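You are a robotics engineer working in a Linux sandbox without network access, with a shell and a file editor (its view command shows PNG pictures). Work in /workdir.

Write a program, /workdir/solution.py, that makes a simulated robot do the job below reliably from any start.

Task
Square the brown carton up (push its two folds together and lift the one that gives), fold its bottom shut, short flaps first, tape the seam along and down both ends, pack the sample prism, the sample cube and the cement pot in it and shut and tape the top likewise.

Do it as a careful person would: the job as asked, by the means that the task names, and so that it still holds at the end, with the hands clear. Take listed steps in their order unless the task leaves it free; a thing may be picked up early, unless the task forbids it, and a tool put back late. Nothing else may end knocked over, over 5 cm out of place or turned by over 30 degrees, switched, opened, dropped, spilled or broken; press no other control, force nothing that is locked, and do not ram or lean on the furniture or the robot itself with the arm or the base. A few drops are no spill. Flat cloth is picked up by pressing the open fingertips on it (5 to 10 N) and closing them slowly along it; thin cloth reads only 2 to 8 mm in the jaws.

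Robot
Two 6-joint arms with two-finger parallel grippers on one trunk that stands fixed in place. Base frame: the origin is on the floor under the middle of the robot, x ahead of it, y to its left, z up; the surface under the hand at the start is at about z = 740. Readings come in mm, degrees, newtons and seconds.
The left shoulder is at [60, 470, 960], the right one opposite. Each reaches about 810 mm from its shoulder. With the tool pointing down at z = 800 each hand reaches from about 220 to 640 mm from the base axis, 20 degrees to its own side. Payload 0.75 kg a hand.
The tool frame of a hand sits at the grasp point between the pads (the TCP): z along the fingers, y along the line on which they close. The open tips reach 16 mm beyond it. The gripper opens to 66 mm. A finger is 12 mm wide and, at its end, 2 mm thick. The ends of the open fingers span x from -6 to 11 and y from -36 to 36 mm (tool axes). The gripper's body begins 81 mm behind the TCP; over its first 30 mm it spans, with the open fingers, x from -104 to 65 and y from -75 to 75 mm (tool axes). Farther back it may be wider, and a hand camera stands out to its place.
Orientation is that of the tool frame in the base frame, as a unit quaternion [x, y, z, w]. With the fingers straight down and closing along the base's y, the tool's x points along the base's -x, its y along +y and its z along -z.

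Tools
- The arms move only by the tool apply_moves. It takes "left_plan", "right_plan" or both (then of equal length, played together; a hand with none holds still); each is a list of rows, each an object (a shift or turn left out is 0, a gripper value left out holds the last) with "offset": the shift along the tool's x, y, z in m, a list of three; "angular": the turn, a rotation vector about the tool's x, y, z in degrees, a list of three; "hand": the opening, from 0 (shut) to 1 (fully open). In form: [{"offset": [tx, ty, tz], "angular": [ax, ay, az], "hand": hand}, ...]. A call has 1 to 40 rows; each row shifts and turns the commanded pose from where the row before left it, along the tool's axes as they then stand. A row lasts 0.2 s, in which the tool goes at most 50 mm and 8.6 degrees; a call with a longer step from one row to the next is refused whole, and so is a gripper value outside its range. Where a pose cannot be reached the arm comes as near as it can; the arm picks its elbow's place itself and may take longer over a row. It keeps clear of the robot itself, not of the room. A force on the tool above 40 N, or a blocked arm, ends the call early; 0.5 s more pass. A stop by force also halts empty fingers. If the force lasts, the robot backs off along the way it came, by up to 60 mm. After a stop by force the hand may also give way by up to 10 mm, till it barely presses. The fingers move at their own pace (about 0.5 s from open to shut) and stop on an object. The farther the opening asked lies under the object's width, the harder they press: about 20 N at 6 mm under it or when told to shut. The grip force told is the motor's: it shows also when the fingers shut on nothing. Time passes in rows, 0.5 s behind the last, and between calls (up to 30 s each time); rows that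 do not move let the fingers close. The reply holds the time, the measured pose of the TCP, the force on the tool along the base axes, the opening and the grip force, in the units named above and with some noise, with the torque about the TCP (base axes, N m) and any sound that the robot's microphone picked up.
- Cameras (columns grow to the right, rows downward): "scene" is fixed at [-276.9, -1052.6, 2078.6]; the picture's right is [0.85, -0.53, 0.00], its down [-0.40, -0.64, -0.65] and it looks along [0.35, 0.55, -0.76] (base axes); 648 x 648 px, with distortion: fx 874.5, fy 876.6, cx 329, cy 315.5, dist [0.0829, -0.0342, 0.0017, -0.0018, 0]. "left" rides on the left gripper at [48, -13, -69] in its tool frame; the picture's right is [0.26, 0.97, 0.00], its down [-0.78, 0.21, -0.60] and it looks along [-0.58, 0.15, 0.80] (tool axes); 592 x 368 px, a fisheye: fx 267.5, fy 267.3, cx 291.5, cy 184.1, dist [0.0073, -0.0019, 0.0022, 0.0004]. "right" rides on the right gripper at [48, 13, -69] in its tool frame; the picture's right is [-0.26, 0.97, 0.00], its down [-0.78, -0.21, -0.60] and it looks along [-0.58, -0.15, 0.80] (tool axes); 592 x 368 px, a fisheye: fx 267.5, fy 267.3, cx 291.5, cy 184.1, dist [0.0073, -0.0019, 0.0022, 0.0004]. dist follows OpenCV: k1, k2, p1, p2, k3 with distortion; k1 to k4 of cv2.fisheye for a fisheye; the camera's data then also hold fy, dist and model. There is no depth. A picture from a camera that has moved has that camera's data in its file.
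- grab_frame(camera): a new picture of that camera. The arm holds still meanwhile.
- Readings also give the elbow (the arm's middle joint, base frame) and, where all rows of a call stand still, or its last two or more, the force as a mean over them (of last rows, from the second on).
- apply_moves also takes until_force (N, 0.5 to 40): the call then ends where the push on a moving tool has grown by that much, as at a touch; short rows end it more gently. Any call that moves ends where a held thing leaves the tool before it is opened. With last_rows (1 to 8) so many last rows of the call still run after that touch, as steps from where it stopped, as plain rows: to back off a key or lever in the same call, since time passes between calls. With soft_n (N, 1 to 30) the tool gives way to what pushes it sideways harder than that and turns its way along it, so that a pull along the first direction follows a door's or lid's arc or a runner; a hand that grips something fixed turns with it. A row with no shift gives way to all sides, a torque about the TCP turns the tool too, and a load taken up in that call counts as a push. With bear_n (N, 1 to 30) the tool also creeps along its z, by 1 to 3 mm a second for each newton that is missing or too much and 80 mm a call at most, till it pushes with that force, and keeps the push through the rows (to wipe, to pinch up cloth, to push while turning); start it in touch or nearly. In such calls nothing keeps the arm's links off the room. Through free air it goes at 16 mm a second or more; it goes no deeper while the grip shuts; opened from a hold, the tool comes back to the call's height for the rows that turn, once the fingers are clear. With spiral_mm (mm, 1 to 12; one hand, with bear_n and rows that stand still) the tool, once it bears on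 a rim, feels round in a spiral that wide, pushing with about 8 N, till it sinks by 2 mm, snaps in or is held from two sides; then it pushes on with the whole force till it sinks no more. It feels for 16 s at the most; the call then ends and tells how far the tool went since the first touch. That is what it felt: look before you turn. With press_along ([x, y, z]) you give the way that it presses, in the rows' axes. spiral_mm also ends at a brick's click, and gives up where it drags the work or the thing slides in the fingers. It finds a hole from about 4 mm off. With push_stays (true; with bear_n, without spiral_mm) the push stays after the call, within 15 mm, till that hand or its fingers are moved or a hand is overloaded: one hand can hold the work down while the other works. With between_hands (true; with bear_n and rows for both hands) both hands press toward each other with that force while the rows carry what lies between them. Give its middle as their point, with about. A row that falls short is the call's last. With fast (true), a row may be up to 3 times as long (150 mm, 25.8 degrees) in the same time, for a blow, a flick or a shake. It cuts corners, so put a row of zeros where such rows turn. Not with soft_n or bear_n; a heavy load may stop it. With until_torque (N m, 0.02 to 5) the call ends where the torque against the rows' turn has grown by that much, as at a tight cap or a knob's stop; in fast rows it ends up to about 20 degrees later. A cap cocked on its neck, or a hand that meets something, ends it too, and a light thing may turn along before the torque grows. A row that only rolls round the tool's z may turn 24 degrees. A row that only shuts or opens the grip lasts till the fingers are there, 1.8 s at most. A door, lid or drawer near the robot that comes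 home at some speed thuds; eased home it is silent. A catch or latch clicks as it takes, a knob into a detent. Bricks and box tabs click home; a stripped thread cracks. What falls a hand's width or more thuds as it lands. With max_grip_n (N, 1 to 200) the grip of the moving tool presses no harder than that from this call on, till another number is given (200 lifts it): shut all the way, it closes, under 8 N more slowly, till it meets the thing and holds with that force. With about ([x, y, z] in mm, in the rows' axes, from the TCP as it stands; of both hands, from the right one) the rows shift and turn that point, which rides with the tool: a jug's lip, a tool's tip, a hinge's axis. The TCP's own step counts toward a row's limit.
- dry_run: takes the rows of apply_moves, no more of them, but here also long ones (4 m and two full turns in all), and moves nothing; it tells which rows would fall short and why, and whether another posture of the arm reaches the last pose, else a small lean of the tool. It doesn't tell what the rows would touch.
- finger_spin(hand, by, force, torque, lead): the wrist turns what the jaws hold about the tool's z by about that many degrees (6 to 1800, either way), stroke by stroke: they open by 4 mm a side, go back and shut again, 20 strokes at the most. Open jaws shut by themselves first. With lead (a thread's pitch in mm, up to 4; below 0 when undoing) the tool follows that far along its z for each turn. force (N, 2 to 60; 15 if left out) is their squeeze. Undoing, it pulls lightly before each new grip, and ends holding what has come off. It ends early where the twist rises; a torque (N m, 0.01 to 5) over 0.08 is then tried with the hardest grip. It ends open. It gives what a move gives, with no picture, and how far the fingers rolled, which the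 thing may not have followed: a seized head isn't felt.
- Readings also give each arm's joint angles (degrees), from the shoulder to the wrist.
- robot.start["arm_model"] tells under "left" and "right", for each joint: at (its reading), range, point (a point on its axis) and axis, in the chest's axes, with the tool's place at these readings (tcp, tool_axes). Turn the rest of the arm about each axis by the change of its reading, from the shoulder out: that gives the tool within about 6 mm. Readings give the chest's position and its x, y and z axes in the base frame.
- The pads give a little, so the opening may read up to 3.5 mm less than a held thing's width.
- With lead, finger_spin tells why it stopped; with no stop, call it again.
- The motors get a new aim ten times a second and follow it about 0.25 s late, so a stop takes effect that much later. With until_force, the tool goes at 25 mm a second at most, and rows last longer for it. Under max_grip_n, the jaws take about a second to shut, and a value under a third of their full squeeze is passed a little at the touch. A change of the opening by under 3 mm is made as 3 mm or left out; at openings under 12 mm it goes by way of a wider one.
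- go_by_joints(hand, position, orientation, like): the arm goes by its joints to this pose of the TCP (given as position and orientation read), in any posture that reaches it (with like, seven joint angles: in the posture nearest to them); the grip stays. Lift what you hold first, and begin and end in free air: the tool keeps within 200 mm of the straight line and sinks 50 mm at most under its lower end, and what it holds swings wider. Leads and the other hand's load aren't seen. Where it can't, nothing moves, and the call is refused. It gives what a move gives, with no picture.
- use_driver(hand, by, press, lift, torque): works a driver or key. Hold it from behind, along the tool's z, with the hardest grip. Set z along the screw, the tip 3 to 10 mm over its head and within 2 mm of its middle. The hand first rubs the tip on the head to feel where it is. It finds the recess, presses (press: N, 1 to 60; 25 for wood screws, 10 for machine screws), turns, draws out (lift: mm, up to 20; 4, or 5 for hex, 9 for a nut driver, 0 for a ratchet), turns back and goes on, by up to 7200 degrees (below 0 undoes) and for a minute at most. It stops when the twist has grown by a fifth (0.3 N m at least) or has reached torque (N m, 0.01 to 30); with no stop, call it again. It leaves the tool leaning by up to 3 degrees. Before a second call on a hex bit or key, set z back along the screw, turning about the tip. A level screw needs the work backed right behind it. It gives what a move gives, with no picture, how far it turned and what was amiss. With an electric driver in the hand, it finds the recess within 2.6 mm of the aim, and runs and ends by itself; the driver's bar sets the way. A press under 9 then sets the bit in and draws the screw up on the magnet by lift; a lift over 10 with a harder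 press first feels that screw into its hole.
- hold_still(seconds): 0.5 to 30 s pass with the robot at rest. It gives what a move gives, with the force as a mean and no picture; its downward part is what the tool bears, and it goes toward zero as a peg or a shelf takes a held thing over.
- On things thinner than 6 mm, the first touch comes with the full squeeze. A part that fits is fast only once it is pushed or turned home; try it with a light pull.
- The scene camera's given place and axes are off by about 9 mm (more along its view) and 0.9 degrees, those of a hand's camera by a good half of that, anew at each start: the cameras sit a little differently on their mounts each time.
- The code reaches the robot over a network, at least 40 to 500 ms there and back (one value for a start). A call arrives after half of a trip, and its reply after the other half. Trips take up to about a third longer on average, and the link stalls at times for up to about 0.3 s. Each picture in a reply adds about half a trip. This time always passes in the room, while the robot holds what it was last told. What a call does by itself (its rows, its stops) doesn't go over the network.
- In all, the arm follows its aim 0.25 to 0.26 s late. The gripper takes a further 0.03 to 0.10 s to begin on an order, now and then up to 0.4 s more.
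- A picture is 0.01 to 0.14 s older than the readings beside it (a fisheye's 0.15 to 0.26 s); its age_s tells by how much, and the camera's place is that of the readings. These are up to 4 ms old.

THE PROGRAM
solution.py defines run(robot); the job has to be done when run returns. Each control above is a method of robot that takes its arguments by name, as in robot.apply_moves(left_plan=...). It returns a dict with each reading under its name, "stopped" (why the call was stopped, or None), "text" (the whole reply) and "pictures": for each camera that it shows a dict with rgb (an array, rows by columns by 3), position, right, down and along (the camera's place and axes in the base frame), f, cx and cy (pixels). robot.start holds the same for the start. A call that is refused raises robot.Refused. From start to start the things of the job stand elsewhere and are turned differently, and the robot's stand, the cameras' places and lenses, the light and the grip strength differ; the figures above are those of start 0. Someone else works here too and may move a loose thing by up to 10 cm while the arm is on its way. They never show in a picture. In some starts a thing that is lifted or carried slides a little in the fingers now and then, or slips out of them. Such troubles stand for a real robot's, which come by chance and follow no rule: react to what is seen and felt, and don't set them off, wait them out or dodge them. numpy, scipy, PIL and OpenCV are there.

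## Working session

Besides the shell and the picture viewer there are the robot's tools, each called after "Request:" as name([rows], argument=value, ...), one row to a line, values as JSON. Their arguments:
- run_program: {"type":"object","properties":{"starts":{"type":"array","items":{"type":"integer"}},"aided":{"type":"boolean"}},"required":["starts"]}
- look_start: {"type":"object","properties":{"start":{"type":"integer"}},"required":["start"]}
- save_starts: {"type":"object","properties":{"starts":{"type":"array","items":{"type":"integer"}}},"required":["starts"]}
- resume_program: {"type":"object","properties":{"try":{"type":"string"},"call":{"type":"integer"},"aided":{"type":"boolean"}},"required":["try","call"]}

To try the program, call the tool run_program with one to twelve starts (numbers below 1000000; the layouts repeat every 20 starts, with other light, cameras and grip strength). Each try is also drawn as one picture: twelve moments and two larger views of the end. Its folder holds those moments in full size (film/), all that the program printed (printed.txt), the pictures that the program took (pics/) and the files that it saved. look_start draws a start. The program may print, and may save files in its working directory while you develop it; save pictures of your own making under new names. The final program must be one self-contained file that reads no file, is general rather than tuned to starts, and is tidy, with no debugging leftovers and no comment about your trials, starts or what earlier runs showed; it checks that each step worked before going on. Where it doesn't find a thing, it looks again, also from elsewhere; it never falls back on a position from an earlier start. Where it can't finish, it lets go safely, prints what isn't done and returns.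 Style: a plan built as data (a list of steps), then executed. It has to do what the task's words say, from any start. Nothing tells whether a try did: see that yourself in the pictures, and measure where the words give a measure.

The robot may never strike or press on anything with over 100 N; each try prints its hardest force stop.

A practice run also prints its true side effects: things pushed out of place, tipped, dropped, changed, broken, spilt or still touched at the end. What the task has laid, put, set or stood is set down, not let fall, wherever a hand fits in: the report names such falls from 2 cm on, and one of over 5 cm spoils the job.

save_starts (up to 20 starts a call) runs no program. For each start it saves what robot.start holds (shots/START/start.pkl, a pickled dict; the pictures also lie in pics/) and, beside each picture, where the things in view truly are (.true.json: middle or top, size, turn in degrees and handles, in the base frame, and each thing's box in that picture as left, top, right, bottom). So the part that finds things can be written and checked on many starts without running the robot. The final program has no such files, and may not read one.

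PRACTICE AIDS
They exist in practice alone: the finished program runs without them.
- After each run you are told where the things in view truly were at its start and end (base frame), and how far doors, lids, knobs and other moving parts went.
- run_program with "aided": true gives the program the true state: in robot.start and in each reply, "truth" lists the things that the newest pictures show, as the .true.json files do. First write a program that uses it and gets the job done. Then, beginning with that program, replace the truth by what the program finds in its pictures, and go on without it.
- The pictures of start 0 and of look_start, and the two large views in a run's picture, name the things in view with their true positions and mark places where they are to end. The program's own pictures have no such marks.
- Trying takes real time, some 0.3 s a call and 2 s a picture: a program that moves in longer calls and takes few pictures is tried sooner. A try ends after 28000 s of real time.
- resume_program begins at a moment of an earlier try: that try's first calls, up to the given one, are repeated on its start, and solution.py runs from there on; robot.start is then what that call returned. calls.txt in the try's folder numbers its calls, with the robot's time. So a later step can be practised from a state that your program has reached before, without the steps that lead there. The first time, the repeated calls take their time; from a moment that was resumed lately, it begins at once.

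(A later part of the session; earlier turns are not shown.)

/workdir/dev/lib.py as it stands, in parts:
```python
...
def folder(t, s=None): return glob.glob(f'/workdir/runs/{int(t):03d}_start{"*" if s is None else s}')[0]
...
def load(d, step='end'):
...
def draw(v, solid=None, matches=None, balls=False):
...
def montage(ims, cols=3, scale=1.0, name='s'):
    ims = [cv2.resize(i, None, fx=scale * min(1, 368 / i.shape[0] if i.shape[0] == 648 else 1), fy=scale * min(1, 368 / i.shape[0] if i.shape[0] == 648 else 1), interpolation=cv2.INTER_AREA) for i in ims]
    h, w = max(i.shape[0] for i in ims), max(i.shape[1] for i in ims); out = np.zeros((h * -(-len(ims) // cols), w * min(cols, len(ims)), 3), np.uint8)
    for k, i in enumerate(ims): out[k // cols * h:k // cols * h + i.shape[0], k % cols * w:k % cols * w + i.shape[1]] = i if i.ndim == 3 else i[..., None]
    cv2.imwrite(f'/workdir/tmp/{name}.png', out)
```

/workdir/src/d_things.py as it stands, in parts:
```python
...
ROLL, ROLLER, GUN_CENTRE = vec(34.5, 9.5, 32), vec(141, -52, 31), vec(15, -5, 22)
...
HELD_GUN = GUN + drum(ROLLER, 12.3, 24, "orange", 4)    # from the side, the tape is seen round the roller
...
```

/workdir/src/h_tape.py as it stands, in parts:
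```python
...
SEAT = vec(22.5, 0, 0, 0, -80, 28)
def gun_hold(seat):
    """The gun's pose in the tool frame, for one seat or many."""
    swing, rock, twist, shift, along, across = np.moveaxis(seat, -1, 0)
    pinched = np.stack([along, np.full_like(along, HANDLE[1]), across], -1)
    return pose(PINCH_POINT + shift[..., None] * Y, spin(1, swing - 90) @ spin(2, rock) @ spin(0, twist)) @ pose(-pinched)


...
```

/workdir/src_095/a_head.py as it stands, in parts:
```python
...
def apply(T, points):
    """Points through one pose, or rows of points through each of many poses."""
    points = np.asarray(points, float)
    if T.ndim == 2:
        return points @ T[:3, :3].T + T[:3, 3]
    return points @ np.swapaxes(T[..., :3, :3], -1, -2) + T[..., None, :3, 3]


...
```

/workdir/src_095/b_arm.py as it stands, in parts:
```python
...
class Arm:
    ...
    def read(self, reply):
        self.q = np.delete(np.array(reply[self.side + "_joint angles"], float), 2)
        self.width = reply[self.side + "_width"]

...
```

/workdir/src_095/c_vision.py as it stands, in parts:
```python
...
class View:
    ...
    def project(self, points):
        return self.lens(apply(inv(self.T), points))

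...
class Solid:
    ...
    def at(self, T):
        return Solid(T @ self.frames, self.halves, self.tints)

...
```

```bash
cd /workdir && cat src/h_tape.py
```

```text
# ---------------------------------------------------------------------------------------- tape

GUN_PINCH, GUN_WEIGHT = vec(-76, -17, 27), 4.0          # where the pads take the handle
HANGING_X = 470.0                                       # from here on a gun that slips falls clear of the platform
PINCH_POINT = vec(2, 0, 12)                             # about which the gun swings in a light grip, in the tool frame
# A seat: how far the gun has swung, rocked and twisted between the pads, its shift toward one of them,
# and where along and across the handle they pinch it.
SEAT = vec(22.5, 0, 0, 0, -80, 28)


def gun_hold(seat):
    """The gun's pose in the tool frame, for one seat or many."""
    swing, rock, twist, shift, along, across = np.moveaxis(seat, -1, 0)
    pinched = np.stack([along, np.full_like(along, HANDLE[1]), across], -1)
    return pose(PINCH_POINT + shift[..., None] * Y, spin(1, swing - 90) @ spin(2, rock) @ spin(0, twist)) @ pose(-pinched)


def hold_gun(job, seat):
    job.seat, hold = seat, gun_hold(seat)
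    job.holds["right"] = ("tape gun", hold)
    job.right.load, job.right.contact = (GUN_WEIGHT, apply(hold, GUN_CENTRE)), apply(hold, ROLLER)
    job.right.cargo = np.column_stack([apply(hold, GUN_BALLS[:, :3]), GUN_BALLS[:, 3]])


def fit_seat(job, seats, sigma):
    """Measures how the gun sits in the hand, beginning with the best of some seats; tells whether it is seen there."""
    views, tool = [job.look("right"), job.look("scene", cargo=False)], job.right.tool()
    if job.right.width < 12:
        raise Trouble("the tape gun has left the hand")
    middle = tool @ gun_hold(seats.mean(0))
    glossy = apply(middle, HANDLE + np.linspace(20, -60, 5)[:, None] * X)
    views[0].hiding = np.column_stack([glossy, np.full(5, 17)])
    seat = seats[sweep(views, HELD_GUN.at(middle), tool @ gun_hold(seats) @ inv(middle), 1.5)]
    found = fit(views, lambda x: HELD_GUN.at(tool @ gun_hold(seat + x)), sigma, step=4, slack=1)
    seen = found.share > 0.38 and found.count > 20
    if seen:
        hold_gun(job, seat + found.x)
    truth_gun(job, found)  #dev
    return seen


def sight_gun(job):
    """Measures the seat of a gun that may have slid anywhere between the pads; tells whether it is seen."""
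    return fit_seat(job, SEAT + grid(span(16, 2), span(7, 1.4), (0,), (0,), span(20, 4), span(5, 5)), (4, 4, 0.3, 0.5, 4, 2))


def measure_gun(job):
    if not sight_gun(job):
        raise Trouble("the tape gun is not seen in the hand")


def follow_gun(job):
    """Measures how far the gun has swung and rocked between the fingers, as it does under load."""
    seats = job.seat * (1, 0, 0, 0, 1, 1) + grid(span(5, 1), span(13, 1), *[(0,)] * 4)
    if not fit_seat(job, seats, (3, 4, 0.3, 0.5, 2, 0.5)):
        measure_gun(job)


def roomiest(job, ways):
    """Of several lists of poses for the right hand at the gun, the one that has the most room and leans least."""
    def rating(way):
        q = job.right.joints(np.array(way))
        if not easy(q).all() or np.abs(np.diff(q, axis=0)).max() > 150:
            return -1e3
        room = job.clearance("right", q, ignore=("gun", "table")).min()
        return min(room, 20) - 30 * way[0][2, 2] - 0.01 * np.abs(q[0] - HOME).sum()

    return max(ways, key=rating)


def sweep_gun(job, start, way, push=NONE):
    """Leads the shut right fingertips from a point along a way."""
    hands = [pointing(start, heading(angle), dip) for angle in range(0, 360, 30) for dip in (88, 75, 62)]
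    above, T, end = roomiest(job, [[shifted(T, 100 * Z), T, shifted(T, way)] for T in hands])
    job.grip("right", 0)
    job.travel("right", above)
    job.move(speed=8, right=[shifted(T, 8 * Z), (T, push * Z), (end, push), end, shifted(end, 100 * Z)])
    job.gun = None


def topple_gun(job):
    """Tips the gun over from its edge onto its plate."""
    across = job.gun[:3, 2]
    sweep_gun(job, apply(job.gun, ROLL) * (1, 1, 0) + (TABLE + 90) * Z + 55 * across, -80 * across)


def way_home(job):
    return (apply(job.gun_home, GUN_CENTRE) - apply(job.gun, GUN_CENTRE)) * (1, 1, 0)


def drag_gun(job):
    """Draws the gun toward its first place, with the fingertips on its roll."""
    way, top = way_home(job), apply(job.gun, GUN_CENTRE) * (1, 1, 0) + (TABLE + 57) * Z
    sweep_gun(job, top, unit(way) * min(110, norm(way)), 3 * unit(way) - 8 * Z)


def lower_gun(job):
    """Takes a leaning gun by its handle, draws it off what it leans on and lets it down."""
    grip, head = apply(job.gun, (GUN_PINCH[0], *HANDLE[1:])), apply(job.gun, ROLLER)
    toward, way = unit(job.gun[:3, 0] * (1, 1, 0)), way_home(job)
    way = unit(way) * np.clip(norm(way), 130, 200)
    flat = (head + way - norm(head - grip) * toward) * (1, 1, 0) + (TABLE + 45) * Z
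    stops = [grip + 90 * Z, grip, grip + 10 * Z, grip + 10 * Z + way, flat]
    above, *stops = roomiest(job, [[pointing(stop, sign * toward, dip, at=PINCH_POINT) for stop in stops]
                                   for sign in (1, -1) for dip in (90, 75, 60, 45)])
    job.grip("right", 1)
    job.travel("right", above)
    job.move(speed=8, rest=2, right=stops[0])
    job.grip("right", 0, 12)
    job.gun = None
    job.move(speed=8, rest=2, right=stops[1:])
    job.grip("right", 1)
    job.shift("right", 120 * Z, speed=15)


def over_gun(job, place, height=0, dip=90):
    """The right hand over the handle of a gun that lies flat, turned as far toward its line as the wrist goes."""
    pinch, toward = apply(place, GUN_PINCH) + height * Z, unit(place[:3, 0] * (1, 1, 0)) * np.sign(place[2, 2])
    hands = [pointing(pinch, spin(2, turn) @ toward, dip, at=PINCH_POINT) for turn in (0, 4, -4, 8, -8, 11, -11)]
    return next((T for T in hands if easy(job.right.joints(T))), hands[0])


def holding_gun_up(job, place, dip=90):
    """The right hand high enough for the gun to hang, and so far out that it would fall clear of the platform."""
    toward = unit(place[:3, 0] * (1, 1, 0)) * np.sign(place[2, 2])
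    ahead = np.clip((HANGING_X - apply(place, GUN_PINCH)[0]) / toward[0], 0, 160) if min(toward[0], place[2, 2]) > 0.5 else 0
    return shifted(over_gun(job, place, 275, dip), ahead * toward)


def see_gun(job, reach):
    """Measures the gun from the right hand above it; forgets its place if it is not seen there."""
    scene, hand = job.look("scene"), job.look("right")
    place, found = fit_on_table([scene, hand], GUN, job.gun, reach)
    if found.share < 0.55:
        place, found = fit_on_table([hand], GUN, job.gun, reach)
    truth_place('blue tape gun', place, found)  #dev
    job.gun = place if found.share > 0.5 and found.count > 30 else None


def come_to_gun(job):
    """Takes the open right hand over the gun's handle, after bringing the gun to lie flat and within reach."""
    def handy():
        q = job.right.joints(np.array([over_gun(job, job.gun), holding_gun_up(job, job.gun)]))
        log('  handy', easy(q), job.clearance("right", q, ignore=("gun", "table")))  #dev
        return easy(q).all() and job.clearance("right", q, ignore=("gun", "table")).min() > 4

    for _ in range(8):
        if job.gun is None:
            job.find_gun()
        if not lies_level(job.gun):
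            lower_gun(job)
        elif abs(job.gun[2, 2]) < 0.5:
            topple_gun(job)
        elif not handy() and norm(way_home(job)) > 40:
            drag_gun(job)
        else:
            before = job.gun
            job.grip("right", 1)
            job.travel("right", over_gun(job, before, 110))
            see_gun(job, 14)
            if job.gun is not None and gap(job.gun, before)[0] < 10:
                return
    raise Trouble("the tape gun does not stay in its place")


def take_gun(job):
    """Lifts the gun in a light grip, so that it swings down, leans the hand and grips hard."""
    come_to_gun(job)
    place = job.gun
    T, trim = over_gun(job, place), job.settle("right", over_gun(job, place, 28)) * (1, 1, 0)
    T = shifted(T, job.feel("right", shifted(T, trim + (TABLE - apply(T, FINGERTIP)[2]) * Z)) * Z)
    job.settle("right", T)
    job.grip("right", 0, 12)
    width = job.grip("right", 0, 12)
    log('  gun width', width)  #dev
    if abs(width - 21) > 6:
        raise Trouble("the hand has missed the tape gun")
    job.gun = None
    hold_gun(job, SEAT * (0, 1, 1, 1, 1, 1))
    job.move(speed=10, right=holding_gun_up(job, place))
    job.travel("right", holding_gun_up(job, job.gun_home))
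    hold_gun(job, SEAT)
    job.move(turn=3, rest=3, right=holding_gun_up(job, job.gun_home, 55))
    job.grip("right", 0)
    sight_gun(job)


# The roller's way: its place along the seam and above the carton's middle, the gun's pitch, the push along the seam
# and down, how far that push rocks the gun in the fingers (as last seen, if not given), and a shift aside.
WALL, FIRM = 135.5, 6.3                                 # the roller's place on an end wall; the rock at which the pads hold
TO_START = ((-156, 70, -68), (-156, 40, -78), (-156, 15, -86), (-138, 15, -86))
UP_START = ((15, -86), (28, -82), (40, -78), (50, -74))    # height and pitch; the push is what the tape needs to take
OVER_START = ((-WALL, 57, -70, 2, 0, 5), (-WALL, 66, -66, 0.5, 0, 2), (-122, 74, -63), (-108, 72, -62))
FIRST_STRETCH = ((-108, 68, -62, 0.7, 5, 0.7), (-104, 68, -62, 1, 8, 3.3), (-88, 68, -62, 1, 10, 5.5), (-68, 68, -63, 1, 10, FIRM))
ALONG_SEAM = ((-40, 67, -62, 1, 10, FIRM), (0, 67, -60, 1, 10, FIRM), (40, 67, -58, 1, 9, FIRM), (75, 68, -52, 0.5, 7, FIRM),
              (100, 68, -45, 0.5, 5.5, FIRM), (112, 68, -38, 0.5, 4.5, 6))
OVER_END = ((114, 69, -35, 0, 3, 4), (116, 69, -35, 0, 1.5, 1), (120, 72, -35, 0, 0, -1.5), (139, 68, -35))
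DOWN_END = tuple((WALL, height, -35, -5.5, 0, -FIRM, -6) for height in (36, 26, 15))
CUT = ((WALL, 4, -35, -5.5, 0, -FIRM, -6), *((WALL, 4, pitch, -3.2, 0, -FIRM, -5) for pitch in (-42, -50, -57)),
       (170, 2, -50))


def roller_at(job, along, height, pitch, forward=0, down=0, rock=None, aside=0):
    """The right hand's pose and push for the roller at a place over the carton; less steep if out of reach."""
    frame, seat = job.carton.frame, job.seat.copy()
    seat[1] = seat[1] if rock is None else rock

    def hand(less):
        R = frame[:3, :3] @ spin(1, 180 + pitch + less) @ spin(0, -90)
        return pose(apply(frame, (along, aside, height)) - R @ ROLLER, R) @ inv(gun_hold(seat))

    return job.right.within_reach(hand), forward * job.carton.along - down * Z


def roll(job, waypoints, speed=5):
    """Leads the roller through waypoints; gives the sounds heard: "rip" as tape runs off, "snap" as it parts."""
    job.heard.clear()
    for waypoint in waypoints:
        job.move(speed=speed, turn=2, rest=2, right=roller_at(job, *waypoint))
        follow_gun(job)
        truth_roller(job, waypoint)  #dev
    return set(job.heard)


def stick_tape(job, height, pitch, least):
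    """Presses the roller on the left wall, harder and harder, till tape runs off; gives a push that keeps it running."""
    for push in np.arange(least, 9):
        if "rip" in roll(job, [(-WALL, height, pitch, push, 0, FIRM)], 4):
            return max(push + 0.5, 4.5)
    raise Trouble("the tape does not take on the carton's end")


def climb_start_wall(job):
    """Sticks the tape's end on the left wall and rolls it up to the edge; gives the sounds heard on the way."""
    push = stick_tape(job, *UP_START[0], 3)
    job.measure_carton("left")
    heard = roll(job, [(-WALL, *stop, push, 0, FIRM) for stop in UP_START[1:3]])
    if "rip" not in heard:
        push = stick_tape(job, *UP_START[2], push + 1)
    return heard | roll(job, [(-WALL, *UP_START[3], push, 0, FIRM)])


def roller_place(job):
    return apply(inv(job.carton.frame), job.right.tip)


def meet_end_wall(job):
    """Brings the roller onto the right wall below its edge, on which it would ride up; gives the sounds heard."""
    heard = set()
    for height in (46, 40, 34):
        heard |= roll(job, [(141, height + 2, -35), (WALL, height, -35, -2.5, 0, -3.5, -2), (WALL, height, -35, -4.5, 0, -6, -4)], 4)
        if roller_place(job)[2] < TOP - 6:
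            return heard
    raise Trouble("the roller does not get over the carton's edge")


def press_beside_seam(job):
    """Moves the left fingertips out of the gun's way, to keep the carton from sliding."""
    beside = FOLD_NEAR._replace(offset=-20, radius=24)
    T, job.pressing = job.left.goal, False
    job.move(speed=8, left=[(T, -3 * Z), shifted(T, 14 * Z - 10 * job.carton.frame[:3, 1]),
                            on_flap(job, "left", beside, 90, above=16)[0], on_flap(job, "left", beside, 90, 14)])


def tape_seam(job):
    """Lays one strip up the left wall, along the seam and down the right wall, and cuts it."""
    near = shifted(job.right.goal, (job.carton.frame[0, 3] + 20 - job.right.tip[0]) * X + 50 * Z)
    job.move(speed=20, turn=4, right=[near, roller_at(job, 250, 100, -65, aside=60)])
    measure_gun(job)
    job.move(speed=20, turn=4, right=[roller_at(job, 60, 100, -55, aside=80), roller_at(job, -150, 100, -60, aside=60)])
    job.move(speed=5, left=(job.left.goal, job.left.push - 2.5 * Z))
    measure_gun(job)
    roll(job, TO_START, 8)
    heard = climb_start_wall(job) | roll(job, OVER_START + FIRST_STRETCH)
    press_beside_seam(job)
    job.measure_carton("left")
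    heard |= roll(job, ALONG_SEAM) | roll(job, OVER_END, 4) | meet_end_wall(job) | roll(job, DOWN_END, 4)
    cut = "snap" in roll(job, CUT, 5)
    job.move(speed=8, left=[(job.left.goal, -2 * Z), shifted(job.left.goal, 25 * Z), shifted(job.left.goal, 90 * Z)])
    if "snap" in heard or not cut:
        raise Trouble("the tape has not gone on in one strip")


def bare_places(carton, views):
    """The places along the seam and down the end walls that have the hue of the card beside them, and no gloss."""
    places = [(along, TOP, Z) for along in span(108, 18)]
    places += [(end * (HALF_LONG + BOARD), TOP - depth, end * carton.along) for end in (-1, 1) for depth in (12, 22, 32)]
    band, bare = span(14, 2), []
    for along, height, outward in places:
        points, contrasts = apply(carton.frame, grid((along,), np.r_[band, band / 2 - 44, band / 2 + 44], (height,))), []
        for view in views:
            if view.sees(points).all() and unit(view.T[:3, 3] - points[0]) @ outward > 0.2:
                brown, grey = (np.median(view.sample(tint, view.project(points)).reshape(3, -1), 1) for tint in ("brown", "grey"))
                contrasts.append(np.abs(brown[0] - brown[1:]).min() + 2 * max(grey[0] - grey[1:].max(), 0))
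        log('  tape', along, height, np.round(100 * np.array(contrasts)))  #dev
        if contrasts and max(contrasts) < 0.045:
            bare.append((along, height))
    return bare


def check_tape(job):
    """Looks at the strip from above and from both ends."""
    frame = job.carton.frame
    for side in SIDES:
        job.grip(side, 1)
    above = job.look_at("right", apply(frame, (-50, 0, TOP)), apply(frame, (30, 0, TOP + 220)))
    for side, end in reversed(SIGN.items()):
        job.face(side, apply(frame, (90 * end, 0, TOP)), apply(frame, (290 * end, 0, TOP + 130)))
    views = job.measure_carton(*SIDES)
    if job.carton.shows_open(views, job.gun):
        raise Trouble("the tape does not hold the flaps")
    if bare_places(job.carton, views + [above]):
        raise Trouble("the tape does not run all the way")


def lay_gun_down(job):
    """Stands the gun on its roller end at its first place and lets it swing flat in a light grip."""
    home, hold = job.gun_home, job.holds["right"][1]
    foot, grip = ROLLER * (1, 1, 0), apply(inv(hold), PINCH_POINT)

    def gun(pitch):
        return home @ pose(foot) @ pose(NONE, spin(1, pitch)) @ pose(-foot - 12 * sind(pitch) * X)

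    def hand(pitch, dip):
        return pointing(apply(gun(pitch), grip), home[:3, 0], dip, at=PINCH_POINT)

    along, _, height = roller_place(job)
    if along < WALL + 20:
        job.move(speed=15, turn=3, right=[roller_at(job, stop, 110, -60, aside=70) for stop in np.linspace(along, 280, 3)])
    elif along < 240:
        job.move(speed=8, turn=2, right=roller_at(job, 300, height + 10, -50))
    upright, dip = gun(72) @ inv(hold), 72 - atand(hold[0, 0], hold[2, 0])
    level_with = shifted(upright, (job.right.goal[0, 3] - upright[0, 3]) * X + 60 * Z)
    job.move(speed=20, turn=4, right=[level_with, shifted(upright, 45 * Z)])
    job.move(speed=6, rest=2, right=upright)
    job.right.load = (GUN_WEIGHT / 2, PINCH_POINT)
    job.grip("right", 0, 12)
    job.move(speed=7, turn=3, right=[hand(72 * (1 - t), dip + (90 - dip) * min(1, 1.3 * t)) for t in np.linspace(0.15, 1, 8)])
    job.forget_hold("right")
    job.gun = home
    job.move(rest=2, right=job.right.goal)
    job.grip("right", 1)
    job.shift("right", 120 * Z, speed=15)


def put_gun_back(job):
    """Lays the gun down, and anew if it does not lie as it did at first."""
    for _ in range(3):
        if "right" in job.holds:
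            lay_gun_down(job)
            see_gun(job, 28)
        if job.gun is None:
            job.find_gun()
        distance, angle = gap(job.gun, job.gun_home)
        if distance < 38 and angle < 20:
            return
        take_gun(job)
    raise Trouble("the tape gun does not come to lie in its place")
```

```bash
cd /workdir && sed -n '130,200p' runs/106_start35/log.txt | grep -v "raised\|crossing\|fold " | cut -c1-260
```

```text
[461] ===== take gun clock 794 cpu 120
[461]   handy [ True  True] [-31.46  37.  ]
[467]   seen blue tape gun [ 499.98 -572.18] -4.54 (178, 0.58) | true cent [488.0, -573.0, 769.0] yaw -5.0 tilt 0
[478]   feel right [ 1.8  1.1  0.8 -0.6 -0.6  1.4  3.4] 1.45
[482]   gun width 22.0
[483]   ! {'stopped': 'stopped in row 7 (right hand): the held thing left the tool; the commanded pose is now the measured one'}
[484]   renew left [ 342.57 -136.47  942.02] [  0.   0. -13.] [-0.2, -1.6, 3.8]
[485]   renewed left [ 342.74 -135.8   939.5 ] [2.5, -6.3, 16.3]
[485] TROUBLE stopped in row 7 (right hand): the held thing left the tool
[485] ===== centre bottom clock 836 cpu 122
[486]   let go True [ 6.44 13.16 57.56]
[489] ===== shut bottom clock 845 cpu 122
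[489] ===== take gun clock 845 cpu 122
[503]    gun [ 495.06 -582.05  740.  ] -4.71 [0. 0. 1.] 724 0.73 [274, -88, -68, -60, -194, -188, -189, -185, -230, -319]
[503]     leaning [(95, -4), (-60, -11), (-229, -19), (-120, -26), (-147, -29), (-208, -20), (82, -4), (-52, -12)]
[503]     on roll 457 724 0.73
[503]   seen blue tape gun [ 495.06 -582.05] -4.71 None | true cent [483.0, -583.0, 769.0] yaw -5.0 tilt 0 OLD4
[503]   handy [ True  True] [-25.64  36.95]
[509]   seen blue tape gun [ 495.31 -582.18] -4.43 (191, 0.63) | true cent [483.0, -583.0, 769.0] yaw -5.0 tilt 0
[518]   feel right [ 1.4  0.1  1.8  1.1 -0.2  1.8  3.8] 1.82
[522]   gun width 22.0
[529]   hold pivot 22.5 inplane 0.0 twist 0.0 grip [-80. -17.  28.] roller [ 83.8  -35.   217.33] (85, 0.35) w 21.8 | true pivot 17.0 inplane -0.0 twist 0.0 grip [-76.17 -14.72  42.18] roller [ 76.33 -37.33 216.35] 0
[529] ===== tape bottom clock 937 cpu 191
[533]   hold pivot 22.5 inplane 0.0 twist 0.0 grip [-80. -17.  28.] roller [ 83.8  -35.   217.33] (66, 0.28) w 21.8 | true pivot 17.1 inplane -0.5 twist 0.0 grip [-78.72 -16.29  39.33] roller [ 74.48 -37.44 219.29] 0
[533] TROUBLE the tape gun is not seen in the hand
[533] ===== centre bottom clock 946 cpu 193
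[534]   let go True [ 6.72 11.06 57.52]
[544] ===== shut bottom clock 980 cpu 193
[544] ===== take gun clock 980 cpu 193
[544]   handy [ True  True] [-31.46  37.  ]
[549]   seen blue tape gun [ 500.85 -576.06] -6.6 (166, 0.6) | true cent [489.0, -576.0, 769.0] yaw -7.0 tilt 0
[557]   feel right [-0.2 -0.8  0.1 -0.5  0.1  1.5  3.5] 1.47
[563]   gun width 22.0
[570]   hold pivot 22.5 inplane 0.0 twist 0.0 grip [-80. -17.  28.] roller [ 83.8  -35.   217.33] (79, 0.32) w 21.8 | true pivot 16.9 inplane -0.2 twist 0.0 grip [-72.74 -15.58  41.84] roller [ 74.59 -37.07 213.21] 0
[570] ===== tape bottom clock 1026 cpu 197
[574]   hold pivot 22.5 inplane 0.0 twist 0.0 grip [-80. -17.  28.] roller [ 83.8  -35.   217.33] (69, 0.3) w 21.8 | true pivot 16.9 inplane -0.5 twist 0.0 grip [-75.28 -17.19  39.93] roller [ 73.34 -36.64 216.05] 0
[574] TROUBLE the tape gun is not seen in the hand
[574] ===== centre bottom clock 1035 cpu 199
[575]   let go True [ 6.72 11.07 57.53]
[585] ===== shut bottom clock 1070 cpu 199
[585] ===== take gun clock 1070 cpu 199
[585]   handy [ True  True] [-31.46  37.01]
[590]   seen blue tape gun [ 496.54 -575.71] -7.15 (159, 0.59) | true cent [485.0, -577.0, 769.0] yaw -8.0 tilt 0
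[600]   feel right [0.5 1.2 0.9 1.6 1.3 1.3 3.3 5.3] 1.28
[606]   gun width 22.0
[613]   hold pivot 22.5 inplane 0.0 twist 0.0 grip [-80. -17.  28.] roller [ 83.8  -35.   217.33] (89, 0.37) w 21.8 | true pivot 17.1 inplane -0.1 twist 0.0 grip [-74.63 -15.13  40.58] roller [ 74.5  -37.22 215.24] 0
[613] ===== tape bottom clock 1119 cpu 203
[617]   hold pivot 22.5 inplane 0.0 twist 0.0 grip [-80. -17.  28.] roller [ 83.8  -35.   217.33] (75, 0.33) w 21.8 | true pivot 17.2 inplane -0.1 twist 0.0 grip [-77.15 -16.71  39.21] roller [ 74.19 -35.74 217.94] 0
[617] TROUBLE the tape gun is not seen in the hand
[617] ===== centre bottom clock 1128 cpu 205
[618]   let go True [ 6.72 11.07 57.53]
[628] ===== shut bottom clock 1162 cpu 205
[628] ===== take gun clock 1162 cpu 205
[628]   handy [ True  True] [-31.46  37.01]
[633]   seen blue tape gun [ 498.42 -575.99] -6.36 (165, 0.59) | true cent [486.0, -576.0, 769.0] yaw -7.0 tilt 0
[644]   feel right [-1.2  0.1 -0.5  0.2  0.2  1.5  3.5] 1.52
[650]   gun width 22.0
[657]   hold pivot 22.5 inplane 0.0 twist 0.0 grip [-80. -17.  28.] roller [ 83.8  -35.   217.33] (73, 0.3) w 21.8 | true pivot 17.0 inplane -0.1 twist 0.0 grip [-74.64 -15.35  41.65] roller [ 75.19 -36.88 215.08] 0
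[657] ===== tape bottom clock 1212 cpu 209
[661]   hold pivot 22.5 inplane 0.0 twist 0.0 grip [-80. -17.  28.] roller [ 83.8  -35.   217.33] (69, 0.3) w 21.8 | true pivot 17.1 inplane -0.1 twist 0.0 grip [-75.96 -16.96  40.09] roller [ 74.45 -35.41 216.65] 0
```

```bash
cd /workdir && grep -h "agreement" runs/106_start*/log.txt | cut -c1-330 | sed 's/  */ /g' | head -12; ls -d runs/106*; W=200 dev/k runs/106_start35 1 | grep "carton\|seen" | grep -v "(130" | cut -c1-170 | head -40
```

```text
[116] agreement 0.97 0.99 24 errors [ -0.17 0.45 -0.42 -0.03 2.32 0.63 -0.81 -0.08 -2.95 -0.31 -0.36 0.01 -12.21 3.89 11.35 -0.78 0.2 -0.03] [ 0.83 0.18 0.26 -1.86 0.54 4.33 1.82 -1.6 1.52 -0.2 -0.25 0.05 -5.83 1.85 0.63 0.13 -0.71 0.27] [-10.71 -1.94 -0.54 -0.9 1.91 0.45 -5.8 -25.09
[110] agreement 0.98 1.0 24 errors [ 0.6 -1.17 0.72 -3.26 1.66 -1.52 0.62 -1.39 -1.98 0.36 0.5 -0.04 -0.24 1.42 2.88 -0.17 0.27 0.1 ] [-0.14 0.83 -0.3 1.52 1.55 0.43 1.06 0.88 1.03 0.22 -0.57 -0.01 2.8 7.06 -2.14 0.19 0.02 0.02] [ 4.27 8.28 2.61 -0.27 0.05 0.42 -19.1 15.21 -1.81]
[119] agreement 0.96 1.0 24 errors [-0.33 1.2 -0.34 -0.13 2.34 -3.63 0.01 2. -2.36 -0.76 -0.46 0.02 -1.18 2.09 0.37 -0.33 -0.24 0.23] [-1.04 0.17 0.17 4.4 0.24 2.33 -0.23 -3.75 3.78 0.31 -0.11 -0.06 0.05 -3.96 8.76 -0.22 -0.05 0.15] [ 0.93 -9.07 6.8 0.17 0.47 0. -14.14 19.93 -1. ]
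[113] agreement 0.98 1.0 24 errors [ 0.35 -0.16 -0.3 -1.81 1.74 0.15 0.47 -2.14 -3.35 -0.33 0.64 -0.02 1.9 -1.39 -5.46 -0.33 -0.03 -0.01] [ 0.96 0.08 0.3 -2.73 0.24 3.28 -0.06 2.11 2.01 -0.3 -0.19 0.06 -2. 1.18 9.28 0.03 -1.01 0.21] [ 0.84 1.93 2.61 0.43 -1. 0.07 -4.75 13.76 2.76]
[114] agreement 0.93 0.98 24 errors [ 0.37 1.23 -0.58 -1.92 -1.97 1.51 -2.38 0.4 0.79 -0.47 -0.04 -0.02 4. -3.73 -5.93 0.11 0.15 -0.09] [ 0.36 0.27 -0.45 -1.02 -1.71 0.3 -0.47 2.44 1.65 -0.1 -0.15 0.02 -4.58 -5.09 2.57 -0.05 -0.89 0.02] [-11.91 -19.05 -11.97 -0.78 -0.35 -0.16 17.21 1.93 0.05]
[109] agreement 0.98 1.0 24 errors [ 2.37 -0.5 0.71 -8.92 -0.52 3.81 0.25 -5.27 -2.75 0.68 -0.22 -0.15 0.41 -0.97 4.05 0.1 0.45 -0.24] [ 0.28 -0.53 -0.26 -0.51 -0.66 -0.94 -1.41 4.49 0.19 -0.03 0.52 0.02 -9.11 -0.76 6.68 -1.05 -0.27 -0.06] [ 4.79 -0.55 11.7 0.67 -0.31 0.06 7.89 15.46 -2.23]
[108] agreement 0.94 1.0 24 errors [ 0.64 1.15 -0.28 -0.68 -1.8 1.83 -0.42 -2.33 -1.71 -0.6 -0.54 -0.05 -5.02 5.82 -1.4 -0.22 -0.17 -0.11] [-0.38 0.12 0.03 -1.47 1.03 -0.48 -0.32 2.06 1.4 -0.1 -0.19 -0.02 -2.83 2.91 12.66 0.45 -0.72 -0.03] [ 2.2 -2.56 4.72 0.32 -0.07 0.74 1.89 -2.44 -0.63]
[121] agreement 1.0 1.0 24 errors [-0.08 0.56 -0.46 0.19 0.52 -0.83 -0.07 -2.44 -0.98 -0.46 0.37 0.01 -1.37 -1.53 1.52 -0.19 -0.5 0.05] [ 1.23 -0.16 0.5 -4.62 0.35 1.38 0.84 2.92 3.91 -0.43 -0.04 0.08 -2.01 2.54 -4.5 0.34 -0.17 0.09] [-3.28 1.16 -7.21 0.33 -0.02 -0.25 -7.61 5.91 0.63]
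[114] agreement 0.99 1.0 24 errors [-0.71 0.05 -0.14 2.12 1.68 -1.15 1.09 2.17 -0.49 -0.42 0.27 0.04 0.5 3.06 10.02 -0.59 -0.19 0.07] [-0.17 0.43 0.33 1.14 -0.34 0.51 -1.43 -1.61 2.03 0.03 -0.51 -0.01 2.33 3.44 4.98 0.17 -0.04 0.03] [ 3.65 5.02 7.77 -0.62 -1.48 0.24 -20.54 -3.33 0.12]
[111] agreement 0.92 1.0 24 errors [-1.49 0.07 0.17 4.1 0.71 0.15 0.9 4.12 -5.54 -0.72 -0.23 0.09 2.45 -4.14 -1.31 -0.13 0.49 -0.01] [-1.03 -0.26 -0.14 5.3 -1.26 -0.75 -2.89 -4.8 2.47 0.27 0.14 -0.06 -5.06 -2.1 2.15 -0.24 -1.18 -0.05] [ 8.64 -8.41 -1.84 0.27 0.2 -0.15 11.16 4.04 0.27]
[114] agreement 0.98 1.0 24 errors [-0.46 0.85 -0.86 1.47 0.07 -1.93 1.83 3.69 -3.47 -0.46 -0.54 0.02 -0.28 -4.08 0.88 -0.17 -0.21 0.12] [-0.03 0.16 -0.03 1.77 -2.58 4.62 -0.61 -3.55 0.78 0.32 -0.3 -0. 3.2 4.19 -7.09 0.15 0.07 0.29] [ 6.7 1.88 2.32 -0.29 -0.7 1.07 8.36 10.53 -0.97]
[112] agreement 0.99 1.0 24 errors [-0.83 0.17 -0.04 3.15 -1.73 -0.88 0.36 0.52 0.59 -0.54 0.19 0.05 1.84 3.25 9.53 -0.18 -0.29 0.05] [ 1.8 0.48 -0.39 -5.97 -0.15 -0.68 -0.32 -0.74 1.45 -0.35 -0.43 0.11 -2.12 -2.8 3.75 -0.27 -0.13 -0.04] [-0.21 -0.74 2.12 0.21 -0.08 0.58 -3.79 -2.49 -0.3 ]
runs/106_start20
runs/106_start21
runs/106_start22
runs/106_start25
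runs/106_start27
runs/106_start30
runs/106_start31
runs/106_start32
runs/106_start33
runs/106_start34
runs/106_start35
runs/106_start36
[114] carton lying [368.3 -82.4] -90.9 shear 2.2 [0 0 0 0] None | true [361,-83,742] yaw -91 tilt 0 2 0? 0? 0? 0?
[132] seen cement pot [370.5 289.1] 2 None | true [365,288,763] yaw 68 tilt 0
[132] seen sample prism [465.1 197.2] -1.9 None | true [459,196,760] yaw -2 tilt 0
[132] seen sample cube [277.2 109.7] 8.1 None | true [271,109,765] yaw 8 tilt 0
[142] seen blue tape gun [500.8 -571.0] -4.5 None | true [488,-573,769] yaw -5 tilt 0
[148] seen sample prism [464.4 196.6] -2.1 (79,1) | true [459,196,760] yaw -2 tilt 0
[153] seen sample prism [463.2 196.7] -1.7 (67,0.8) | true [459,196,760] yaw -2 tilt 0
[172] seen sample prism [471.9 197.2] -123.2 (121,1) | true [465,196,760] yaw -124 tilt 0
[176] seen sample cube [278.1 108.9] 8.2 (69,0.8) | true [271,109,765] yaw 8 tilt 0
[182] seen sample cube [278.2 109.4] 8.1 (57,0.6) | true [271,109,765] yaw 8 tilt 0
[205] carton lying [368.2 -83.3] -91.0 shear 69.9 [0 0 0 3] (18,lr,82,0.2) | true [361,-83,742] yaw -91 tilt 0 2 0 0 0 0
[221] seen sample cube [281.3 108.9] 6.5 None | true [275,109,765] yaw 6 tilt 0
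[225] seen sample cube [282.7 108.7] 5.1 (67,0.8) | true [275,109,765] yaw 6 tilt 0
[231] seen sample cube [282.6 108.9] 5.0 (60,0.7) | true [275,109,765] yaw 6 tilt 0
[252] seen sample cube [530.1 120.7] 52.7 (68,0.8) | true [523,119,765] yaw 54 tilt 0
[266] carton lying [369.3 -82.2] -90.8 shear 2.2 [0 0 0 0] (18,lr,194,0.9) | true [361,-83,742] yaw -91 tilt 0 2 0 0? 0 0
[289] carton lying [335.3 -138.4] -89.9 shear 2.2 [0 0 0 0] (18,lr,199,0.9) | true [327,-139,742] yaw -90 tilt 0 2 0 0? 0 0
[297] carton lying [335.4 -139.2] -90.1 shear 2.2 [0 0 0 0] (18,lr,206,0.9) | true [327,-139,742] yaw -90 tilt 0 2 0 0 0 0
[326] carton lying [334.8 -133.0] -91.5 shear 68.2 [2 0 0 0] (18,lr,54,0.1) | true [329,-133,742] yaw -91 tilt 0 20.2 0 0 0 0
[333] carton lying [336.6 -133.2] -90.3 shear 20.8 [0 0 1 1] (18,lr,194,0.9) | true [329,-133,742] yaw -91 tilt 0 20.2 0 0 0 0
[354] carton lying [336.8 -133.3] -89.7 shear 78.6 [0 -1 -2 0] (18,lr,237,0.8) | true [330,-134,742] yaw -90 tilt 0 78.4 0 0 0 0
[369] carton lying [336.5 -134.4] -89.9 shear 78.2 [-2 -1 -2 0] (18,lr,149,0.8) | true [330,-134,742] yaw -90 tilt 0 78.4 0 0 0 0
[375] carton lying [336.0 -133.7] -89.8 shear 78.0 [-2 0 0 -1] (18,lr,183,0.8) | true [330,-134,742] yaw -90 tilt 0 78.4 0 0 0 0
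[387] carton bottom up [333.7 -131.1] -88.1 shear 87.2 [-1 0 0 -1] (18,lr,352,0.8) | true [241,-130,881] yaw -88 87 0 0 0 0
[401] carton bottom up [333.6 -130.5] -88.1 shear 87.4 [1 -2 0 2] (18,lr,147,0.7) | true [241,-130,881] yaw -88 87 0 0 0 0
[429] carton bottom up [334.8 -134.6] -86.9 shear 86.2 [-3 90 -1 90] (18,lr,267,0.8) | true [241,-134,881] yaw -87 88 -1 91 -1 90
[449] carton bottom up [330.8 -132.6] -88.6 shear 88 [90 90 90 90] (18,lr,137,0.9) | true [238,-128,881] yaw -89 87.7 90 91 90 90
[461] carton bottom up [329.6 -129.3] -88.5 shear 88 [90 90 90 90] (18,r,195,0.8) | true [236,-128,881] yaw -89 87.7 87 91 90 90
[467] seen blue tape gun [499.9 -572.1] -4.5 (178,0.5) | true [488,-573,769] yaw -5 tilt 0
[503] seen blue tape gun [495.0 -582.0] -4.7 None | true [483,-583,769] yaw -5 tilt 0 OLD4
[509] seen blue tape gun [495.3 -582.1] -4.4 (191,0.6) | true [483,-583,769] yaw -5 tilt 0
[533] TROUBLE the tape gun is not seen in the hand
[549] seen blue tape gun [500.8 -576.0] -6.6 (166,0.6) | true [489,-576,769] yaw -7 tilt 0
[574] TROUBLE the tape gun is not seen in the hand
[590] seen blue tape gun [496.5 -575.7] -7.1 (159,0.5) | true [485,-577,769] yaw -8 tilt 0
[617] TROUBLE the tape gun is not seen in the hand
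[633] seen blue tape gun [498.4 -575.9] -6.3 (165,0.5) | true [486,-576,769] yaw -7 tilt 0
[661] TROUBLE the tape gun is not seen in the hand
[677] seen blue tape gun [498.6 -575.8] -5.3 (186,0.6) | true [487,-576,769] yaw -6 tilt 0
[706] TROUBLE the tape gun is not seen in the hand
```

```bash
cd /workdir && sed -n '/^class Calibration/,$p' src/d_things.py
```

```text
class Calibration:
    """Finds the errors of arms and cameras, and the flat carton's pose, from sights of its outline."""

    def __init__(self, rig, sheet):
        self.rig, self.guess, self.sheet, self.sights = rig, sheet, sheet, []
        self.x = np.zeros(45)
        self.sigma = np.r_[ERROR_SPREAD, ERROR_SPREAD, 9, 9, 14, 1, 1, 1, 40, 40, 6]

    def add(self, view):
        """Takes a picture in, if the carton's outline is found in it."""
        solid = Carton(self.sheet).solid
        eye = pose(view.T[:3, 3], view.T[:3, :3])
        reach = 9 if view.fisheye else 2.5
        turns = grid(span(reach, reach / 10), span(reach, reach / 10), span(6, 3))
        moves = eye @ pose(NONE, from_rotvec(turns)) @ inv(eye)
        solid = solid.at(moves[sweep([view], solid, moves)])
        found = fit([view], lambda x: solid.at(eye @ small(x) @ inv(eye)), (15, 15, 15, 4, 4, 4), (14, 10, 6, 4, 3))
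        if found.share < 0.7 or found.count < 40:
            return False
        m = found.matches[0]
        self.sights.append((view, apply(inv(self.sheet), Carton(self.sheet).solid.points(m.box, m.local)), m))
        for scale in (20, 4, 1):
            self.x = robust_fit(self.misses, self.x, self.sigma, scale, 2)
        self.install(self.x)
        return True

    def install(self, x):
        for arm, errors in zip(self.rig.arms.values(), (x[:18], x[18:36])):
            if not np.array_equal(errors, arm.errors):
                arm.set_errors(errors)
        self.rig.scene_shift, self.sheet = small(x[36:42]), nudged(self.guess, x[42:])

    def update(self, view):
        """Gives a picture its camera's pose by the errors as now known."""
        arm = self.rig.arms.get(view.camera)
        view.T = arm.tool(view.q) @ arm.mount if arm else view.given @ self.rig.scene_shift
        return view

    def misses(self, x):
        self.install(x)
        return np.concatenate([((self.update(view).project(apply(self.sheet, points)) - m.uv) * m.normal).sum(1)
                               for view, points, m in self.sights])

    def agreement(self):
        """For each picture, the share of its edge points that are in accord with the rest."""
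        close = np.abs(self.misses(self.x)) < 2
        ends = np.cumsum([len(points) for _, points, _ in self.sights])
        return np.array([part.mean() for part in np.split(close, ends[:-1])])

    def weed(self):
        """Leaves out the pictures that disagree with the rest; gives for each picture whether it was kept."""
        kept = self.agreement() > 0.75
        self.sights = list(itertools.compress(self.sights, kept))
        self.x = robust_fit(self.misses, self.x, self.sigma, 1, 4) if kept.any() else self.x
        self.install(self.x)
        return kept

    def postures(self, side):
        """Joint angles from which a hand sees the carton, each as unlike the earlier ones as can be."""
        middle = apply(self.sheet, (HALF_WIDE + 50 * SIGN[side], 0, 0))
        places = middle + grid(span(210, 70), span(280, 70), (200, 270, 340))
        places = places[(norm(places - middle) < 400) & (norm(places - middle) > 240)]
        q, _ = self.rig.viewpoints(side, middle, places, room=45)
        q = q[(np.abs(q[:, 3]) < 115) & (np.abs(q[:, 5]) < 150)]
        weights = vec(2, 2, 1.5, 1, 1, 0.6)
        novelty = norm((q - HOME) * weights)
        chosen = q[np.argmin(novelty)]
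        while True:
            yield chosen
            novelty = np.minimum(novelty, norm((q - chosen) * weights))
            chosen = q[np.argmax(novelty)]
```

```bash
cd /workdir && cat > tmp/t.py <<'E'
exec(open('dev/lib.py').read())
job,views=load(folder(106,35))
ims=[]
for v in views:
    if v.n in (528,529,532,533):
        T=v.tools['right']@gun_hold(SEAT)
        im=draw(v,HELD_GUN.at(T))
        if v.camera=='scene':
            c=v.project(apply(T,GUN_CENTRE)[None])[0].astype(int); im=cv2.resize(im[max(c[1]-92,0):c[1]+92,max(c[0]-148,0):c[0]+148],None,fx=2,fy=2)
        ims.append(im)
montage(ims,2)
E
python3 tmp/t.py; sed -n '/^ROLL/,/^def leaning/p' src/d_things.py | head -70
```

```text
ROLL, ROLLER, GUN_CENTRE = vec(34.5, 9.5, 32), vec(141, -52, 31), vec(15, -5, 22)
HANDLE = vec(-89.5, -17, 30)
GUN = (drum(ROLL, 52, 24, "orange") + drum(ROLL, 35.5, 24.5, "blue") + drum(ROLLER, 12, 25, "", 3)
       + block((106, -12.5, 32), (51, 0.3, 24), "orange", -61) + block((12, -6.5, 2.5), (52, 29.5, 1.5), "")
       + block((86, -20, 2.5), (50, 20, 1.5), "", -41) + block((48, -33, 2.5), (88, 9, 1.5), "", -8.5)
       + block(HANDLE, (63.5, 10.5, 11), "blue") + block(HANDLE, (63.5, 9, 14.5), "blue")
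       + block(HANDLE, (63.5, 5.5, 16), "blue") + block((-33, -17, 12), (7, 10, 8), "blue"))
HELD_GUN = GUN + drum(ROLLER, 12.3, 24, "orange", 4)    # from the side, the tape is seen round the roller
# How it can rest on the table: face up, face down, on either edge, and on its head.
GUN_RESTS = [pose(height * Z, spin(1, -slope) @ spin(0, roll)) for height, slope, roll in
             ((0, 0, 0), (56, 3.7, 180), (46, 7, 90), (48.5, 21, -90), (85, -49, -90))]
GUN_BALLS = np.array([(*ROLL, 58), (*ROLLER, 28), (100, -25, 30, 34), (-60, -17, 30, 20), (-100, -17, 30, 20),
                      (-138, -17, 30, 20)])


def fit_on_table(views, solid, guess, reach=0, close=False):
    """A solid's pose on the table near a guess, which may be off by `reach`; and the fit."""
    if reach:
        moves = table_moves(guess, reach, reach / 7, 10, 2.5)
        guess = moves[sweep(views, solid.at(guess), moves, reach / 7)] @ guess
    reaches, step, slack = ((5, 3, 2), 4, 1) if close else ((7, 4, 3), 6, 0)
    found = fit(views, lambda x: solid.at(nudged(guess, x)), (8, 8, 8), reaches, step, slack)
    return nudged(guess, found.x), found


def good_candidates(views, good, plane):
    """Poses at which the pictures show something like a good's top."""
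    top = TABLE + 2 * good.half[2]
    if good is POT:
        red = plane.votes(views, "red", top, 0.08)
        found = plane.peaks([0], lambda yaw: plane.respond(
            red, yaw, 45, lambda u, v: contrast(np.hypot(u, v) < 25, np.hypot(u, v) < 42)), 2)
    else:
        grey = np.clip(plane.median(views, "grey", top), -0.1, 0.16)
        a, b = good.half[:2]

        def edge(normal, half, other):
            def weigh(u, v):
                depth, along = half - (u, v, -u, -v)[normal], (v, u)[normal % 2]
                strip = (np.abs(along) < other - 2) & (np.abs(depth) < 9)
                return contrast(strip & (depth > 2), strip & (depth < -2))
            return weigh

        def score_at(yaw):
            sides = [plane.respond(grey, yaw, a + 20, edge(k, *((a, b), (b, a))[k % 2])) for k in range(4)]
            return np.minimum(np.array(sides), 0.03).sum(0) + np.min(sides, 0)

        found = plane.peaks(range(0, 180 if a > b else 90, 5), score_at, 4)
    return [level(x, y, TABLE, yaw) for _, x, y, yaw in found]


def find_good(views, good, plane, others=()):
    """A good's pose on the table, or None; `others` are (good, pose) of those known to lie elsewhere."""
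    best, place = 0.5, None
    for guess in good_candidates(views, good, plane):
        T, found = fit_on_table(views, good.solid, guess)
        log('   candidate', good.name, T[:2, 3], yaw_of(T), found.count, found.share)  #dev
        apart = all(box_distance(P, other.half, T[:3, 3]) > good.half[1] - 6 for other, P in others)
        if apart and found.count >= 14 and found.share > best:
            best, place = found.share, T
    return place


def leaning(slope, roll):
```

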